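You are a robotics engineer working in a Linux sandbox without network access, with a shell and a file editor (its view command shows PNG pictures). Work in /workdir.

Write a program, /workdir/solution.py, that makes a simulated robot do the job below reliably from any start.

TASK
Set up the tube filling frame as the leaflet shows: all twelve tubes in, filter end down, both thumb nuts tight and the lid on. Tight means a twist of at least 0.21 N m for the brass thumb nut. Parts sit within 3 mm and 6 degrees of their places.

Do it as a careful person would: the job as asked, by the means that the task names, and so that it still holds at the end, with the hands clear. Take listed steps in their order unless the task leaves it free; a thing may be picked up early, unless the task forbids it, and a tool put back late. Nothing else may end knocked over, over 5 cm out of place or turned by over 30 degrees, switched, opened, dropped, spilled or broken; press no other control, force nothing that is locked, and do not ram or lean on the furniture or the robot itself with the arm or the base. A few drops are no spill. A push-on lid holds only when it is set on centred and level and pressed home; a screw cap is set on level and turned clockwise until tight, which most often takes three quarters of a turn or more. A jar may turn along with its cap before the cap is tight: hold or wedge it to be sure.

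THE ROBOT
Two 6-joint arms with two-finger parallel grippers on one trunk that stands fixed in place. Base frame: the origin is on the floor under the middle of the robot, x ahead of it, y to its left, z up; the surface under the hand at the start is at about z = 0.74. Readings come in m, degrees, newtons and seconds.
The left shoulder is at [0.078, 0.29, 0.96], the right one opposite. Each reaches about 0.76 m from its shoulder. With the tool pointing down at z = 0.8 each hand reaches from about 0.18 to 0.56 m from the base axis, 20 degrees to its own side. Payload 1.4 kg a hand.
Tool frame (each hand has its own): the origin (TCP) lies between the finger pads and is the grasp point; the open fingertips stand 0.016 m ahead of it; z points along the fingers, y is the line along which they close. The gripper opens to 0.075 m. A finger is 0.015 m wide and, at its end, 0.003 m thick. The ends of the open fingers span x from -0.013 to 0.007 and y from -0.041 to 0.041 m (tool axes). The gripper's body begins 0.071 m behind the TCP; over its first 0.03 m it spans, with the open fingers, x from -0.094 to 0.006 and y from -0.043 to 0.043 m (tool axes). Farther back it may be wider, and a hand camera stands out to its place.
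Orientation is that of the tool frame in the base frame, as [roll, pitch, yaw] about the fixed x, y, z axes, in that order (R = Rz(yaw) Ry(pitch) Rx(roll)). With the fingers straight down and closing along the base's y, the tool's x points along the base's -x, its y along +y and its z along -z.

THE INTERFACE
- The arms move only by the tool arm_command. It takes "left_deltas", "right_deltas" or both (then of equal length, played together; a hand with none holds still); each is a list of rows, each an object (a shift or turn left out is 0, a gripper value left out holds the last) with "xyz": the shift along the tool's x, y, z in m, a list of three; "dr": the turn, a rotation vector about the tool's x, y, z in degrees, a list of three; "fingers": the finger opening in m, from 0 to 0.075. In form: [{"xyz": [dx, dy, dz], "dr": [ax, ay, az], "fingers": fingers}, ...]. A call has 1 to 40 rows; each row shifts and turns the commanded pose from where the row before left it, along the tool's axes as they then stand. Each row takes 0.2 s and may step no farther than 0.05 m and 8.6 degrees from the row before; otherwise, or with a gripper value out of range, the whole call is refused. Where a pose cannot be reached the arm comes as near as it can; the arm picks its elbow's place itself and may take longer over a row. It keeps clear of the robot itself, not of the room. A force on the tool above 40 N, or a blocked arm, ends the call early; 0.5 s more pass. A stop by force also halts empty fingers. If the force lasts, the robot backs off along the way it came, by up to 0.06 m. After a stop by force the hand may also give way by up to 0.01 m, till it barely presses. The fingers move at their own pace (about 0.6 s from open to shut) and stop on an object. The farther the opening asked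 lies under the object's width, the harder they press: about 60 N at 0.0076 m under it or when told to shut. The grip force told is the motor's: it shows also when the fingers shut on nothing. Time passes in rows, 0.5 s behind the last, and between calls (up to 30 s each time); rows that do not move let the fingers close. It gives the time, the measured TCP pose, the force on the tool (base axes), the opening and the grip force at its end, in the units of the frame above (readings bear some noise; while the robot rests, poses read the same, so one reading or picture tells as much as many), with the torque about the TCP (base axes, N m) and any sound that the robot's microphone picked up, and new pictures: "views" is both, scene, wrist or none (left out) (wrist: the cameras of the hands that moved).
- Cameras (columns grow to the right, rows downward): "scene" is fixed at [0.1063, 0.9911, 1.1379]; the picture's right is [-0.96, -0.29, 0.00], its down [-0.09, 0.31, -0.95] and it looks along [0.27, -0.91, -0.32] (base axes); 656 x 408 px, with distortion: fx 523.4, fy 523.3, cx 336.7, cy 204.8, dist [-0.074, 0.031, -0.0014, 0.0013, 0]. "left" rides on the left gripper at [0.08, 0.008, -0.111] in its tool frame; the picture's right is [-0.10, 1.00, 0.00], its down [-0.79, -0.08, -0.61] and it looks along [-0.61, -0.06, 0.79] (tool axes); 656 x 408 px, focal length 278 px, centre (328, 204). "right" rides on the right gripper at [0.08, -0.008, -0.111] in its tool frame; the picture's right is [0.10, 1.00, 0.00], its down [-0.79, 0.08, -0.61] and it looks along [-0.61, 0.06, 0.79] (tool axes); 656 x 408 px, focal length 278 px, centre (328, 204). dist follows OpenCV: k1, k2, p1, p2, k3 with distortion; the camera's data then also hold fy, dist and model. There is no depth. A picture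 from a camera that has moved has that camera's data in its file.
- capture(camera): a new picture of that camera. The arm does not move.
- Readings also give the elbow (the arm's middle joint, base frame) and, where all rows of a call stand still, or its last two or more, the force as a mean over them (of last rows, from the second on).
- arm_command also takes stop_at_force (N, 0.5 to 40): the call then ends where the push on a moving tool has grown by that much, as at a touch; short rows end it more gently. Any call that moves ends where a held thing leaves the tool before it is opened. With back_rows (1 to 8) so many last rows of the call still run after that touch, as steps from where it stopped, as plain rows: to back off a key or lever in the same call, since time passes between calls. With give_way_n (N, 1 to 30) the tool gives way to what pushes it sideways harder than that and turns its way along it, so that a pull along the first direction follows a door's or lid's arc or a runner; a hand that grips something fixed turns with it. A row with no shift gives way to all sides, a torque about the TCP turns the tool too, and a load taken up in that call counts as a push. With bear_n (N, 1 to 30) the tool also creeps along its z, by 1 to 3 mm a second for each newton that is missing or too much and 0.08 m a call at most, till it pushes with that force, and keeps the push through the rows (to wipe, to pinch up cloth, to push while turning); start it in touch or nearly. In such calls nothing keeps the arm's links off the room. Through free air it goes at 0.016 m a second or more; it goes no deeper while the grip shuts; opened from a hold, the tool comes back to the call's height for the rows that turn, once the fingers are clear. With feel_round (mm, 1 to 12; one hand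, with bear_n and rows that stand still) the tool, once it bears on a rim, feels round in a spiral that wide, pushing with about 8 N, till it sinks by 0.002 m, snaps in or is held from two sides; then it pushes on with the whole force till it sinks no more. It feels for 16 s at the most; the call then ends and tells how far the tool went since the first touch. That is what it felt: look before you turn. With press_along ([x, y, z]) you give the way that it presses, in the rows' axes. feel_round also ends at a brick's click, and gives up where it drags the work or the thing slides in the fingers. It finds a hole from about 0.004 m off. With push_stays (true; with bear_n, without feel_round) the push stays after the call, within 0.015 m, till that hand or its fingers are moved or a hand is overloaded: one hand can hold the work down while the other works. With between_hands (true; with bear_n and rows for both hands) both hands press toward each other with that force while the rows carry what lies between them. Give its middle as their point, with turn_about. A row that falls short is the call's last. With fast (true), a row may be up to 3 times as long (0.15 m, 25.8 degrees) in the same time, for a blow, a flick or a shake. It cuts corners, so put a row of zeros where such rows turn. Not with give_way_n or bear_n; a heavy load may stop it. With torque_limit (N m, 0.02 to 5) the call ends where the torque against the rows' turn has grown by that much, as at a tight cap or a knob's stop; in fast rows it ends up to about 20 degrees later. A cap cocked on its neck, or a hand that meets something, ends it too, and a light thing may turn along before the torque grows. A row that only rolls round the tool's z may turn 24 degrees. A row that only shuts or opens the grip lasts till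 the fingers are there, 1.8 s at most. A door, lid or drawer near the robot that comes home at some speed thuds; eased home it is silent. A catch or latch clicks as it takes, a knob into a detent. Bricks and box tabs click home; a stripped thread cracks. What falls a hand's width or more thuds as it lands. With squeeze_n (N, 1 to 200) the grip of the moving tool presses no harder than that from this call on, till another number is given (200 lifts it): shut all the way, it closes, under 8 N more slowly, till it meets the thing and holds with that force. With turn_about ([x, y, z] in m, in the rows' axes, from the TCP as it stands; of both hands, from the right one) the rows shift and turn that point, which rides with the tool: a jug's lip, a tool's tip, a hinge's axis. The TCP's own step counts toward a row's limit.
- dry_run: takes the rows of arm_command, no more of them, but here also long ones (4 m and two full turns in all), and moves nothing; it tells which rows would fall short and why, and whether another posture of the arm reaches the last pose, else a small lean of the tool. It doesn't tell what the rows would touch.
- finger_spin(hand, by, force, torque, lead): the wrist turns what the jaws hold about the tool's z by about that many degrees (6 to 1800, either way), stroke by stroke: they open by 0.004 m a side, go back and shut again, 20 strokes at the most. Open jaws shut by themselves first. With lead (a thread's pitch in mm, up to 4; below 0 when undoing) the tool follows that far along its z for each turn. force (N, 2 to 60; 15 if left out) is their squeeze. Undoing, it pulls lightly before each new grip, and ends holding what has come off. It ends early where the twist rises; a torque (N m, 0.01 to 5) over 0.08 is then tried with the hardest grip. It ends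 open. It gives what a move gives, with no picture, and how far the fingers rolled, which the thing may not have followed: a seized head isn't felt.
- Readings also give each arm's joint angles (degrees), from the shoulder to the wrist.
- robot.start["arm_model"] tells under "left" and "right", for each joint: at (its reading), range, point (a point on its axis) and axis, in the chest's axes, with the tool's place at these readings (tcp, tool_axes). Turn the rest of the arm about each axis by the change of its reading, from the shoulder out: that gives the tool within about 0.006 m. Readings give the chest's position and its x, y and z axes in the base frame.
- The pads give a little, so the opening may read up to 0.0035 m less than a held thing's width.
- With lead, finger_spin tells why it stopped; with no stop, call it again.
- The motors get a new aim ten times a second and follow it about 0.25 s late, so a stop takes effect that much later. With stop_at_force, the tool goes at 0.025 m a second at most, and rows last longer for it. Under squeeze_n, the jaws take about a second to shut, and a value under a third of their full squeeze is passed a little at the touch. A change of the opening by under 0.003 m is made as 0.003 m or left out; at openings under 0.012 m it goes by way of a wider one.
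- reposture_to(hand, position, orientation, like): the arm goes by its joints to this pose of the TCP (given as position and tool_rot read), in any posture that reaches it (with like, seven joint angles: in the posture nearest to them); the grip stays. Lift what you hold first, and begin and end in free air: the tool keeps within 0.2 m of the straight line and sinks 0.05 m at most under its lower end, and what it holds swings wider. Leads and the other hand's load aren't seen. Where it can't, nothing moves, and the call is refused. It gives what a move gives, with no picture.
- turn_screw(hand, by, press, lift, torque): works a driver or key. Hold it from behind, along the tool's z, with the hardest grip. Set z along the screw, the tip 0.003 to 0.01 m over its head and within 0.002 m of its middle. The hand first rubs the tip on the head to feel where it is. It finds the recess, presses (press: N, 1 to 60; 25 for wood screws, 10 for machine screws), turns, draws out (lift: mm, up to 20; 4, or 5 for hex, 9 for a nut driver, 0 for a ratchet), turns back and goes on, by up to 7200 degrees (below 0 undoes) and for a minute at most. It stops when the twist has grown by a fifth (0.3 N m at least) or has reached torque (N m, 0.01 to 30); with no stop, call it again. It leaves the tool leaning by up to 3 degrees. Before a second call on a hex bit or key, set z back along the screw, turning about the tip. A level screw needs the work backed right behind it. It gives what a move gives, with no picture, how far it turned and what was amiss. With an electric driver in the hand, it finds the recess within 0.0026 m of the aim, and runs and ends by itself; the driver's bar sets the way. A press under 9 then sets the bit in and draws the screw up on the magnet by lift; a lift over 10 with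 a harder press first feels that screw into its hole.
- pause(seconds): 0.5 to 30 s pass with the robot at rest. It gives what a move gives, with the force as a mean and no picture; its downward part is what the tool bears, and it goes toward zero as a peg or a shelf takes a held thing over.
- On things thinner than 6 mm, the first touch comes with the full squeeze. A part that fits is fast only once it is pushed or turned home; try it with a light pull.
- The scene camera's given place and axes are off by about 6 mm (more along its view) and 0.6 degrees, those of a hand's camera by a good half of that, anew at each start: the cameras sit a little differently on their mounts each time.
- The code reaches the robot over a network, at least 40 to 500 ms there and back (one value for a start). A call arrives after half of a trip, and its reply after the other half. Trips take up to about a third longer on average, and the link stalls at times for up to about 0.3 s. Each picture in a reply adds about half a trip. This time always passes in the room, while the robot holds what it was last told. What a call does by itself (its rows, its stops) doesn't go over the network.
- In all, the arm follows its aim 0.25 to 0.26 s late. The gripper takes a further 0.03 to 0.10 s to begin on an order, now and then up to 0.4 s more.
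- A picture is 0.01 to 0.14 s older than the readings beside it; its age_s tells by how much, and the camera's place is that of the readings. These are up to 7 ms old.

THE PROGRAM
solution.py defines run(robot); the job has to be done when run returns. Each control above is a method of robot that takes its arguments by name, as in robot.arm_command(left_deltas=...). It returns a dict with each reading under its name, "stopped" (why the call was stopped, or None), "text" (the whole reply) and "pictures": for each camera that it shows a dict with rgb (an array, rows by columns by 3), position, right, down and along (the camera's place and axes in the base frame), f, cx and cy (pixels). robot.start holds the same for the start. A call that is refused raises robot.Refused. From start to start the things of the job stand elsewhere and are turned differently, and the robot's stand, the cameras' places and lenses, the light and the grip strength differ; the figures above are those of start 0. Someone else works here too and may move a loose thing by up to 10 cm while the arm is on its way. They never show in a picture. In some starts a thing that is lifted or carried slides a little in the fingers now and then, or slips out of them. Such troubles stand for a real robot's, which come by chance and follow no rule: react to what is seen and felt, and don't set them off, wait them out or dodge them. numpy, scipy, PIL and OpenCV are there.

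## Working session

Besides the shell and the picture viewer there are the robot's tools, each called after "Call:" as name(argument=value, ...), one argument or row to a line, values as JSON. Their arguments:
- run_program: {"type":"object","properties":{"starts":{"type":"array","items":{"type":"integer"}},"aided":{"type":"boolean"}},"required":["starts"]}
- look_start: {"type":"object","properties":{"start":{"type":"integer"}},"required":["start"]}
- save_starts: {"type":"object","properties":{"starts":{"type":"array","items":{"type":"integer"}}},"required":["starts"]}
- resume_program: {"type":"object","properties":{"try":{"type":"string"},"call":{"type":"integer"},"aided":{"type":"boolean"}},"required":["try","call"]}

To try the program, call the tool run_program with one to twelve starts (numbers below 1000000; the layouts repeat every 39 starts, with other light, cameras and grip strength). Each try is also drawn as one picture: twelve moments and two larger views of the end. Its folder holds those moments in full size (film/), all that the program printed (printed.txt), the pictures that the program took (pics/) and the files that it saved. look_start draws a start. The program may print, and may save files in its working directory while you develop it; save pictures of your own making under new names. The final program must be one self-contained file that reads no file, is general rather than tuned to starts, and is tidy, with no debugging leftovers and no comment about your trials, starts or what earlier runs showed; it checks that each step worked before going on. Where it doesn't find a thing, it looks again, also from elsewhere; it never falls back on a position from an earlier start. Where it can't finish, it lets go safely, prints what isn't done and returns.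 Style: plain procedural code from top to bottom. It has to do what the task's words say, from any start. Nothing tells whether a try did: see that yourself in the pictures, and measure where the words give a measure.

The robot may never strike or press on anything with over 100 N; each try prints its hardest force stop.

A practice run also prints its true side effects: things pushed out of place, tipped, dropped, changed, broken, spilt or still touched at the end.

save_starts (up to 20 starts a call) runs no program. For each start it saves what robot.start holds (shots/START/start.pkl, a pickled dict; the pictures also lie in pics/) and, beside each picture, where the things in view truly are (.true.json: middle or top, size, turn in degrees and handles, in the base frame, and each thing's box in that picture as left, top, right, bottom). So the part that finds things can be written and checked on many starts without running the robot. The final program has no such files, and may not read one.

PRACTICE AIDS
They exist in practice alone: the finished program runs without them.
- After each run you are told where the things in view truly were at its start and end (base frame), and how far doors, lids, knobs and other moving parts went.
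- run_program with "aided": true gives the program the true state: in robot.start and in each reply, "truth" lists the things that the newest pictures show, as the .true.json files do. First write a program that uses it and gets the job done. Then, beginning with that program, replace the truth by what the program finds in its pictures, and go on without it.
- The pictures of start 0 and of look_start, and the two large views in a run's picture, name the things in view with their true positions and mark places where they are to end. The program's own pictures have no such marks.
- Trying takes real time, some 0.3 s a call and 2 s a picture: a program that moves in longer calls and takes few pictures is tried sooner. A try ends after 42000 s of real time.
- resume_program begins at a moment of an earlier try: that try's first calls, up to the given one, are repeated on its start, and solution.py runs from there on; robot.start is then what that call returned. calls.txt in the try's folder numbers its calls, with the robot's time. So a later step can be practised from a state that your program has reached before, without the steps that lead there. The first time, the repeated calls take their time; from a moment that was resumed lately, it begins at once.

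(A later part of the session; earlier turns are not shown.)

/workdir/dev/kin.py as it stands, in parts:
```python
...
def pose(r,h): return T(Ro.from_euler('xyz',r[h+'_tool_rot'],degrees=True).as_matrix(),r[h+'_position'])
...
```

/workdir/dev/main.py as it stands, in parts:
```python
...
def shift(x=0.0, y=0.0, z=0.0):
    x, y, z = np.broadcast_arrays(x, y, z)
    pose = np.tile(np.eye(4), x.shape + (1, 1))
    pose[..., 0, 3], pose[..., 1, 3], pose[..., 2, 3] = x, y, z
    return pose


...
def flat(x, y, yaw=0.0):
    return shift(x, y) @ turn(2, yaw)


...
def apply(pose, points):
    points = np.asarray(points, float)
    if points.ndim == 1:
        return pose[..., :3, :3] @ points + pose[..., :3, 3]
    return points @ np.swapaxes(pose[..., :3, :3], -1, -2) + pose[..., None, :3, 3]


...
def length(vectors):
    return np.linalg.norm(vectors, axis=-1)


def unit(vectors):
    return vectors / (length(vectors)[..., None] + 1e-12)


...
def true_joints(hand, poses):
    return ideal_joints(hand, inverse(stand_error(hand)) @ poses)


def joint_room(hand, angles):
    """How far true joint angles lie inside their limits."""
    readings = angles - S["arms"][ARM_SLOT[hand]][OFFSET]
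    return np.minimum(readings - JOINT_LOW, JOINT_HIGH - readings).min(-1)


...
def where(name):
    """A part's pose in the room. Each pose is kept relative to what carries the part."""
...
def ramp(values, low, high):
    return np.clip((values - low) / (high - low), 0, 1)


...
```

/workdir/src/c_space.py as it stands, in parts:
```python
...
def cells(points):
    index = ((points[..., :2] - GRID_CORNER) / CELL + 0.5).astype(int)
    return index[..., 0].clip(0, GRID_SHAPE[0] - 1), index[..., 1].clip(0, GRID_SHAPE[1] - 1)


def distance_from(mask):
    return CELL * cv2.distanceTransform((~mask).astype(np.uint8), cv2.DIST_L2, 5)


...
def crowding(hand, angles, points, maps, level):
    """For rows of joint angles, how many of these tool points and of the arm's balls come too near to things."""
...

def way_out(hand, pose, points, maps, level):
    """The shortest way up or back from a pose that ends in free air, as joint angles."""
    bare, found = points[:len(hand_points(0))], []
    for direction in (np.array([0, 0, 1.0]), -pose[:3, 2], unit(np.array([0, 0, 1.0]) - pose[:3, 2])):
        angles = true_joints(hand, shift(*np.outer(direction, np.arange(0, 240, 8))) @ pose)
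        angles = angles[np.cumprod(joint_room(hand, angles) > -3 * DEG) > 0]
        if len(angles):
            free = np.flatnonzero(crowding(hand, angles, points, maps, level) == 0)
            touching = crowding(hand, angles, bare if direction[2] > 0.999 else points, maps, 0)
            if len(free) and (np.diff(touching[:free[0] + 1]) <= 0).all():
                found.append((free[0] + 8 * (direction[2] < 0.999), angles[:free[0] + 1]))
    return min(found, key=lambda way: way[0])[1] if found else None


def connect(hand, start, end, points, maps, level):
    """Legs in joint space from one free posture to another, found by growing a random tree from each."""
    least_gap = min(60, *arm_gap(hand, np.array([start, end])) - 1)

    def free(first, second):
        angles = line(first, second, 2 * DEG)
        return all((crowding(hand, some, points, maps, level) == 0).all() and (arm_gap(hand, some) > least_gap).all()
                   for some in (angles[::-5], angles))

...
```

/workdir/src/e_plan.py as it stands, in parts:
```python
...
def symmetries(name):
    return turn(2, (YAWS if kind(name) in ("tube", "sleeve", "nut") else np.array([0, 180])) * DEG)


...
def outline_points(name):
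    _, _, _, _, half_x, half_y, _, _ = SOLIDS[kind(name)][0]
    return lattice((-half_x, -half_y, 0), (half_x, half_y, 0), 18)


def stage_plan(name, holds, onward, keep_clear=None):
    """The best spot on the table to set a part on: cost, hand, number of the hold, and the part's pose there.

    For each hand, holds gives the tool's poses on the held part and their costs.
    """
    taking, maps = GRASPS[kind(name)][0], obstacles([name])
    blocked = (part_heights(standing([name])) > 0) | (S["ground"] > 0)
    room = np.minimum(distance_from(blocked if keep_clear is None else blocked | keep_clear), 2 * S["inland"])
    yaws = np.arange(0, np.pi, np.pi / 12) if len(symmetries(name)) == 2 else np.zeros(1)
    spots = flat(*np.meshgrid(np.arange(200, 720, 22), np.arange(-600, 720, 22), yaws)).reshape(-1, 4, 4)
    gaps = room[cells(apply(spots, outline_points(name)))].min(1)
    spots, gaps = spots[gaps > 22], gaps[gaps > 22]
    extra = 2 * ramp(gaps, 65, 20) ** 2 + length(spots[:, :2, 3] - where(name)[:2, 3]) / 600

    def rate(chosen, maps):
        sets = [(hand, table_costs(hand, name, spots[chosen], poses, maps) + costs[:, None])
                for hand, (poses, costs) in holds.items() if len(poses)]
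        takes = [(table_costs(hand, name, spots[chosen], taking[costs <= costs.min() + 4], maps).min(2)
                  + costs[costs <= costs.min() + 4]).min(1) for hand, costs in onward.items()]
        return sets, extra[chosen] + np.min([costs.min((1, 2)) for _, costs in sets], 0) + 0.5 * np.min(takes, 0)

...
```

View /workdir/v/m.png

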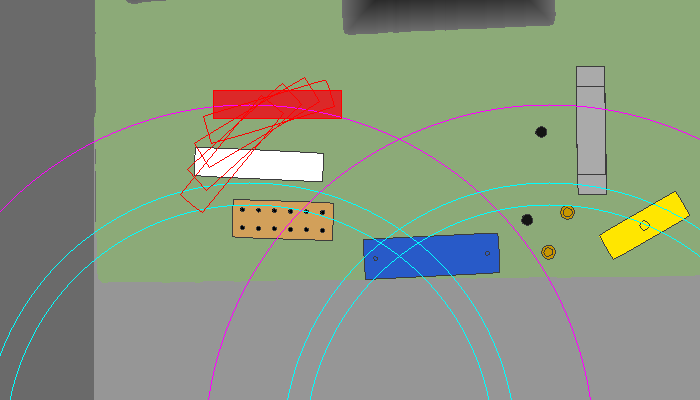

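```bash
cd /workdir && python3 - <<'E'
p='/workdir/src/c_space.py';s=open(p).read()
old=s[s.index('def way_out('):s.index('def connect(')]
new='''def way_out(hand, pose, points, maps, level):
    """The way from a pose up into free air, as joint angles. Where it has to, it bends toward the shoulder."""
    rises, found = np.arange(0, 240, 8), []
    inward = unit(SHOULDER[hand][:2, 3] - pose[:2, 3])
    for slope, knee in ((0, 0), (0.25, 40), (0.25, 16), (0.7, 40), (0.7, 16), (1.5, 40)):
        angles = true_joints(hand, shift(*np.outer(inward, slope * np.maximum(rises - knee, 0)), rises) @ pose)
        angles = angles[np.cumprod(joint_room(hand, angles) > -3 * DEG) > 0]
        free = np.flatnonzero(crowding(hand, angles, points, maps, level) == 0)
        if len(free) and not slope:
            return angles[:free[0] + 1]
        if len(free) and not crowding(hand, angles[1 + knee // 8:free[0] + 1], points, maps, 0).any():
            found.append(angles[:free[0] + 1])
    return found[0] if found else None


'''
s=s.replace(old,new);open(p,'w').write(s)
p='/workdir/src/e_plan.py';s=open(p).read()
old=s[s.index('    room = np.minimum(distance_from(blocked'):s.index('    def rate(')]
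new='''    room = distance_from(blocked if keep_clear is None else blocked | keep_clear)
    yaws = np.arange(0, np.pi, np.pi / 18) if len(symmetries(name)) == 2 else np.zeros(1)
    spots = flat(*np.meshgrid(np.arange(200, 720, 18), np.arange(-600, 720, 24), yaws)).reshape(-1, 4, 4)
    index = cells(apply(spots, outline_points(name)))
    gaps, inland = room[index].min(1), S["inland"][index].min(1)
    extra = 2 * ramp(gaps, 65, 15) ** 2 + 2 * ramp(inland, 30, -10) ** 2 + length(spots[:, :2, 3] - where(name)[:2, 3]) / 600
    spots, extra = (each[(gaps > 16) & (inland > (-10 if len(yaws) > 1 else 12))] for each in (spots, extra))

'''
s=s.replace(old,new);open(p,'w').write(s)
E
cd dev; python3 sim.py 023_start80 023_start109 | grep -v Trying
```

```text
023_start80 19s 299c stage:lnut 1 tow:base48 st1.6 tow:pad24 l:pad(drop29) l:block r:sleeve 1 l:sleeve 2 r:tray l:nut 1 r:nut 2 r:lid
023_start109 27s 326c stage:rlid tow:base48 tow:base96 tow:base168 st6.8 stage:lblock tow:pad216 l:pad(drop23) r:block(drop41) r:sleeve 1 r:sleeve 2 r:tray r:nut 1 r:nut 2 r:lid
```

```bash
cd /workdir; wc -l src/*.py dev/*.py; cat solution.py
```

```text
   330 src/a_core.py
   472 src/b_see.py
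   219 src/c_space.py
   164 src/d_move.py
   352 src/e_plan.py
   133 src/f_watch.py
   275 src/g_job.py
   111 dev/ba.py
     3 dev/build.py
    33 dev/cal0.py
    38 dev/dbg.py
    43 dev/exp0.py
    31 dev/harness.py
    37 dev/kin.py
  1945 dev/main.py
    23 dev/mock.py
    12 dev/mont.py
     5 dev/msgs.py
    42 dev/rob.py
    45 dev/sim.py
    10 dev/t1.py
    47 dev/t10.py
    31 dev/t11.py
    51 dev/t12.py
    30 dev/t13.py
    20 dev/t14.py
    12 dev/t15.py
     6 dev/t16.py
    19 dev/t17.py
    12 dev/t18.py
    22 dev/t2.py
    43 dev/t3.py
    35 dev/t4.py
    13 dev/t5.py
    15 dev/t6.py
    14 dev/t7.py
    11 dev/t8.py
    28 dev/t9.py
  4732 total
import sys;sys.path.insert(0,'/workdir/dev')
import harness,time
def run(robot):
    m,P=harness.load(robot);m.begin(P);m.survey();harness.save(m)
    print('missing',m.missing(),round(time.process_time()),'cpu')
```

```bash
cd /workdir; cat src/a_core.py
```

```text
"""Set up the tube filling frame: pad, block, twelve tubes, sleeves, tray, thumb nuts and lid.

Lengths are in mm, angles in radians, and z counts from the table top. One Kalman filter holds the errors of both
arms and the poses of all parts; every picture of a hand camera corrects it by the parts' edges.
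"""
import itertools

import cv2
import numpy as np
from scipy.spatial.transform import Rotation

DEG = np.pi / 180
TABLE_HEIGHT = 740.0
SIDE = {"left": 1, "right": -1}
OTHER = {"left": "right", "right": "left"}
S = {}

# ---------------------------------------------------------------- rigid motions


def shift(x=0.0, y=0.0, z=0.0):
    x, y, z = np.broadcast_arrays(x, y, z)
    pose = np.tile(np.eye(4), x.shape + (1, 1))
    pose[..., 0, 3], pose[..., 1, 3], pose[..., 2, 3] = x, y, z
    return pose


def turn(axis, angle):
    pose = np.tile(np.eye(4), np.shape(angle) + (1, 1))
    i, j = (axis + 1) % 3, (axis + 2) % 3
    pose[..., i, i] = pose[..., j, j] = np.cos(angle)
    pose[..., j, i], pose[..., i, j] = np.sin(angle), -np.sin(angle)
    return pose


def flat(x, y, yaw=0.0):
    return shift(x, y) @ turn(2, yaw)


def inverse(pose):
    result = pose.copy()
    result[..., :3, :3] = np.swapaxes(pose[..., :3, :3], -1, -2)
    result[..., :3, 3] = -(pose[..., None, :3, 3] @ pose[..., :3, :3])[..., 0, :]
    return result


def apply(pose, points):
    points = np.asarray(points, float)
    if points.ndim == 1:
        return pose[..., :3, :3] @ points + pose[..., :3, 3]
    return points @ np.swapaxes(pose[..., :3, :3], -1, -2) + pose[..., None, :3, 3]


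def to_pose(step):
    pose = shift(*step[3:])
    pose[:3, :3] = cv2.Rodrigues(np.array(step[:3], float))[0]
    return pose


def to_step(pose):
    return np.r_[Rotation.from_matrix(pose[:3, :3]).as_rotvec(), pose[:3, 3]]


def adjoint(pose):
    matrix = np.zeros((6, 6))
    matrix[:3, :3] = matrix[3:, 3:] = pose[:3, :3]
    matrix[3:, :3] = np.cross(pose[:3, 3], pose[:3, :3].T).T
    return matrix


def length(vectors):
    return np.linalg.norm(vectors, axis=-1)


def unit(vectors):
    return vectors / (length(vectors)[..., None] + 1e-12)


def heading(pose):
    return np.arctan2(pose[..., 1, 0], pose[..., 0, 0])


def wrap(angle, period=2 * np.pi):
    return (angle + period / 2) % period - period / 2


def spread(turns, shifts):
    """Six standard deviations from degrees and mm."""
    return np.r_[np.broadcast_to(turns, 3) * DEG, np.broadcast_to(shifts, 3)]


# ---------------------------------------------------------------- arms

SHOULDER = {hand: shift(60, 300 * side, 220) for hand, side in SIDE.items()}
LINKS = (shift(), shift(20), shift(0, 0, 264), shift(-60, 0, 245), shift(0, 0, 74), shift())
AXES = (2, 1, 1, 1, 0, 2)
WRIST_TO_TCP = shift(44, 0, 166.3)
JOINT_LOW = np.array([-125, -80, 27, -84, -84, -113]) * DEG
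JOINT_HIGH = np.array([125, 112, 165, 84, 84, 113]) * DEG
LINK_MASSES = [(1, (0, 0, 130), 1.4), (2, (-50, 0, 120), 1.0), (3, (20, 0, 50), 0.45), (4, (0, 0, 30), 0.4),
               (5, (5, 0, 80), 0.65)]
OFFSET, SAG, STAND, MOUNT, PLAY = (slice(i, i + 6) for i in range(0, 30, 6))
ARM_SLOT = {"left": slice(0, 30), "right": slice(30, 60)}
PLAY_SPREAD = np.array([0.08, 0.07, 0.07, 0.14, 0.14, 0.22]) * DEG
ARM_MEAN = np.r_[np.array([0, 0.3, 0, 0, 0, 0, 0, 0.04, 0.04, 0.65, 0.9, 0.3, 0, -0.85, 0]) * DEG, np.zeros(15)]
ARM_SPREAD = np.r_[np.array([1, 0.6, 0.8, 3, 2, 3, 0.01, 0.04, 0.04, 0.3, 0.4, 0.3]) * DEG,
                   spread(0.3, (8, 5, 3)), spread(0.35, 4), PLAY_SPREAD]


def link_frames(hand, joints):
    frames, pose = [], SHOULDER[hand]
    for i in range(6):
        pose = pose @ LINKS[i] @ turn(AXES[i], joints[..., i])
        frames.append(pose)
    return frames + [pose @ WRIST_TO_TCP]


def ideal_joints(hand, pose):
    """Joint angles of a faultless arm for tool poses. Out of reach, the elbow's angle falls on below its range."""
    wrist = inverse(SHOULDER[hand]) @ pose @ inverse(WRIST_TO_TCP)
    azimuth = np.arctan2(wrist[..., 1, 3], wrist[..., 0, 3])
    local = turn(2, -azimuth) @ wrist
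    pitch = np.arctan2(local[..., 0, 2], local[..., 2, 2]) % (2 * np.pi)
    out, up = local[..., 0, 3] - 20 - 74 * np.sin(pitch), local[..., 2, 3] - 74 * np.cos(pitch)
    upper, fore = 264, np.hypot(60, 245)
    cosine = (out ** 2 + up ** 2 - upper ** 2 - fore ** 2) / (2 * upper * fore)
    bend = np.arccos(cosine.clip(-1, 1))
    shoulder = np.arctan2(out, up) - np.arctan2(fore * np.sin(bend), upper + fore * np.cos(bend))
    elbow = bend + np.arctan2(60, 245) - np.maximum(cosine - 1, 0)
    return np.stack([azimuth, shoulder, elbow, pitch - shoulder - elbow, -np.arcsin(local[..., 1, 2].clip(-1, 1)),
                     np.arctan2(local[..., 1, 0], local[..., 1, 1])], -1)


def gravity_torques(hand, joints, masses):
    frames, torques = link_frames(hand, joints), np.zeros(6)
    origins, axes = np.array(frames)[:6, :3, 3], np.array(frames)[range(6), :3, AXES]
    for link, point, mass in masses:
        levers = apply(frames[link], point) - origins
        torques[:link + 1] += 0.00981 * mass * (levers[:, 0] * axes[:, 1] - levers[:, 1] * axes[:, 0])[:link + 1]
    return torques


def loads(hand):
    return [(6, S["pose"][name][:3, 3], MASS[kind(name)]) for name in children(hand)]


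def weight_torques(hand, joints):
    return gravity_torques(hand, joints, LINK_MASSES + loads(hand))


def stand_error(hand):
    return SHOULDER[hand] @ to_pose(S["arms"][ARM_SLOT[hand]][STAND]) @ inverse(SHOULDER[hand])


def true_tool(hand, joints):
    """The tool's true pose at these joint readings, and how it depends on the filter's state."""
    errors, torques, stand = S["arms"][ARM_SLOT[hand]], weight_torques(hand, joints), stand_error(hand)
    frames = [stand @ f for f in link_frames(hand, joints + errors[OFFSET] + errors[SAG] * torques + errors[PLAY])]
    axes = np.array([frames[i][:3, AXES[i]] for i in range(6)])
    twists = np.c_[axes, np.cross([f[:3, 3] for f in frames[:6]], axes)].T
    jacobian = np.zeros((6, len(S["cov"])))
    jacobian[:, ARM_SLOT[hand]] = np.c_[twists, twists * torques, adjoint(SHOULDER[hand]), np.zeros((6, 6)), twists]
    return frames[6], jacobian


def true_camera(view):
    hand = view["hand"]
    pose, jacobian = true_tool(hand, view["joints"])
    pose = pose @ S["mount"][hand] @ to_pose(S["arms"][ARM_SLOT[hand]][MOUNT])
    jacobian[:, ARM_SLOT[hand]][:, MOUNT] = adjoint(pose)
    return pose, jacobian


def tool(hand):
    return true_tool(hand, S["joints"][hand])[0]


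def true_joints(hand, poses):
    return ideal_joints(hand, inverse(stand_error(hand)) @ poses)


def joint_room(hand, angles):
    """How far true joint angles lie inside their limits."""
    readings = angles - S["arms"][ARM_SLOT[hand]][OFFSET]
    return np.minimum(readings - JOINT_LOW, JOINT_HIGH - readings).min(-1)


def readings_at(hand, angles):
    errors = S["arms"][ARM_SLOT[hand]]
    joints = angles - errors[OFFSET] - errors[PLAY]
    return joints - errors[SAG] * weight_torques(hand, joints)


def joints_for(hand, pose):
    """The joint readings at which the tool truly has this pose."""
    return readings_at(hand, true_joints(hand, pose))


# ---------------------------------------------------------------- parts

WOOD, BLUE, RED, BRASS, YELLOW, CORK, PALE, BLACK, LIGHT, ANY = range(10)
POSTS = (-112, 112)
POST_TOP = 151
BLOCK_HOLES = [(28 * i - 70, y) for i in range(6) for y in (-14, 14)]
RACK_HOLES = [(32 * i - 80, y) for i in range(6) for y in (-18, 18)]
# form, colour, x, y, half length or radius, half width, bottom and top; a plate shows only the outline of its top,
# and a rim only the long sides of that
SOLIDS = {
    "base": [("box", BLUE, 0, 0, 134.7, 39.4, 0.8, 14.5)] + [("rod", ANY, x, 0, 4, 4, 15, 149.6) for x in POSTS],
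    "pad": [("box", RED, 0, 0, 128, 28, 0.5, 8)],
    "block": [("box", PALE, 0, 0, 128, 28, 0.6, 30)],
    "rack": [("box", ANY, 0, 0, 100, 37, 0, 29.5)],
    "tube": [("rod", PALE, 0, 0, 4, 4, 30, 100), ("rod", CORK, 0, 0, 4, 4, 0, 30)],
    "sleeve": [("rod", BLACK, 0, 0, 11, 11, 0.3, 71)],
    "tray": [("plate", PALE, 0, 0, 128, 28, 0, 9), ("rim", PALE, 0, 0, 88, 28, 9, 23.5)],
    "nut": [("rod", BRASS, 0, 0, 14.25, 14.25, 16, 27), ("rod", BRASS, 0, 0, 9, 9, 0, 16)],
    "lid": [("plate", YELLOW, 0, 0, 88, 28, 0, 10), ("rod", BLACK, 0, 0, 9.9, 9.9, 10, 29.3)],
}
# x, y, radius and height of the holes' mouths
HOLES = {
    "pad": [(x, 0, 4.6, 7.5) for x in POSTS],
    "block": [(x, 0, 4.4, 29) for x in POSTS] + [(x, y, 4.3, 28.9) for x, y in BLOCK_HOLES],
    "sleeve": [(0, 0, 4.6, 71)],
    "tray": [(x, 0, 4.2, 9) for x in POSTS],
    "nut": [(0, 0, 4.5, 27)],
}
MASS = {"base": 0, "pad": 0.13, "block": 0.45, "tube": 0, "sleeve": 0.03, "tray": 0.35, "nut": 0.06, "lid": 0.06}
TUBES = [f"tube {i + 1}" for i in range(12)]
SLEEVES, NUTS = ["sleeve 1", "sleeve 2"], ["nut 1", "nut 2"]
PARTS = ["base", "pad", "lid", "block", "tray", "rack"] + NUTS + SLEEVES + TUBES
PART_SLOT = {name: slice(60 + 6 * i, 66 + 6 * i) for i, name in enumerate(PARTS)}
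LONG_PARTS = ("pad", "block", "tray")


def kind(name):
    return name.split()[0]


def children(parent):
    return [name for name, holder in S["parent"].items() if holder == parent]


def family(name):
    return [name] + [member for child in children(name) for member in family(child)]


def where(name):
    """A part's pose in the room. Each pose is kept relative to what carries the part."""
    if name is None:
        return np.eye(4)
    if name in SIDE:
        return tool(name)
    return where(S["parent"][name]) @ S["pose"][name]


def where_with_jacobian(name):
    if name is None:
        return np.eye(4), np.zeros((6, len(S["cov"])))
    if name in SIDE:
        return true_tool(name, S["joints"][name])
    pose, jacobian = where_with_jacobian(S["parent"][name])
    pose = pose @ S["pose"][name]
    jacobian[:, PART_SLOT[name]] = adjoint(pose)
    return pose, jacobian


def loosen(name, deviations, frame=None):
    """Add doubt to a part's pose, given about the axes of a frame in the room (by default level, at the part)."""
    pose = where(name)
    if frame is None:
        frame = flat(pose[0, 3], pose[1, 3], heading(pose)) @ shift(0, 0, pose[2, 3])
    factor = adjoint(inverse(pose) @ frame) * deviations
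    S["cov"][PART_SLOT[name], PART_SLOT[name]] += factor @ factor.T


def set_pose(name, parent, pose, deviations, frame=None):
    S["parent"][name], S["pose"][name] = parent, inverse(where(parent)) @ pose
    S["cov"][PART_SLOT[name]] = S["cov"][:, PART_SLOT[name]] = 0
    loosen(name, deviations, frame)


def on_table(degrees, distance):
    return spread((0.05, 0.05, degrees), (distance, distance, 0.2))


def correct(change):
    S["arms"] += change[:60]
    for name in S["pose"]:
        S["pose"][name] = S["pose"][name] @ to_pose(change[PART_SLOT[name]])


def age_filter(hand, travel, amount=1):
    """The play in the joints changes when the arm moves."""
    keep = np.exp(-travel / (12 * DEG))
    slot = np.arange(60)[ARM_SLOT[hand]]
    play, offset = slot[PLAY], slot[OFFSET]
    S["arms"][play] *= keep
    S["cov"][play] *= keep
    S["cov"][:, play] *= keep
    S["cov"][play, play] += (1 - keep ** 2) * (amount * PLAY_SPREAD) ** 2
    S["cov"][offset, offset] += (1 - keep ** 2) * (0.2 * PLAY_SPREAD) ** 2


def note_readings(reply):
    S["reply"] = reply
    for hand in SIDE:
        pose = shift(*(1000 * np.array(reply[hand + "_position"]) - (0, 0, TABLE_HEIGHT)))
        pose[:3, :3] = Rotation.from_euler("xyz", reply[hand + "_tool_rot"], degrees=True).as_matrix()
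        joints = ideal_joints(hand, pose)
        if hand in S["joints"]:
            travel = length(joints - S["joints"][hand])
            age_filter(hand, travel + min(10 * travel, 1.5 * DEG))
        S["joints"][hand], S["opening"][hand] = joints, 1000 * reply[hand + "_opening"]


def begin(robot):
    S.clear()
    S.update(robot=robot, arms=np.tile(ARM_MEAN, 2), parent={}, pose={}, joints={}, opening={}, mount={}, fits={},
             cov=np.diag(np.r_[ARM_SPREAD, ARM_SPREAD, np.zeros(6 * len(PARTS))] ** 2),
             wood={hand: np.array([0.19, 0.29, 5.0]) for hand in SIDE})
    note_readings(robot.start)
    S.update(aim=dict(S["joints"]), slack={hand: np.zeros(6) for hand in SIDE}, inland=None, doubted=set(), last={},
             random=np.random.default_rng(0))
    for hand in SIDE:
        picture = robot.start["pictures"][hand]
        camera = shift(*(1000 * np.array(picture["position"]) - (0, 0, TABLE_HEIGHT)))
        camera[:3, :3] = Rotation.from_matrix(np.array([picture[k] for k in ("right", "down", "along")]).T).as_matrix()
        S["mount"][hand] = inverse(link_frames(hand, S["joints"][hand])[6]) @ camera
```

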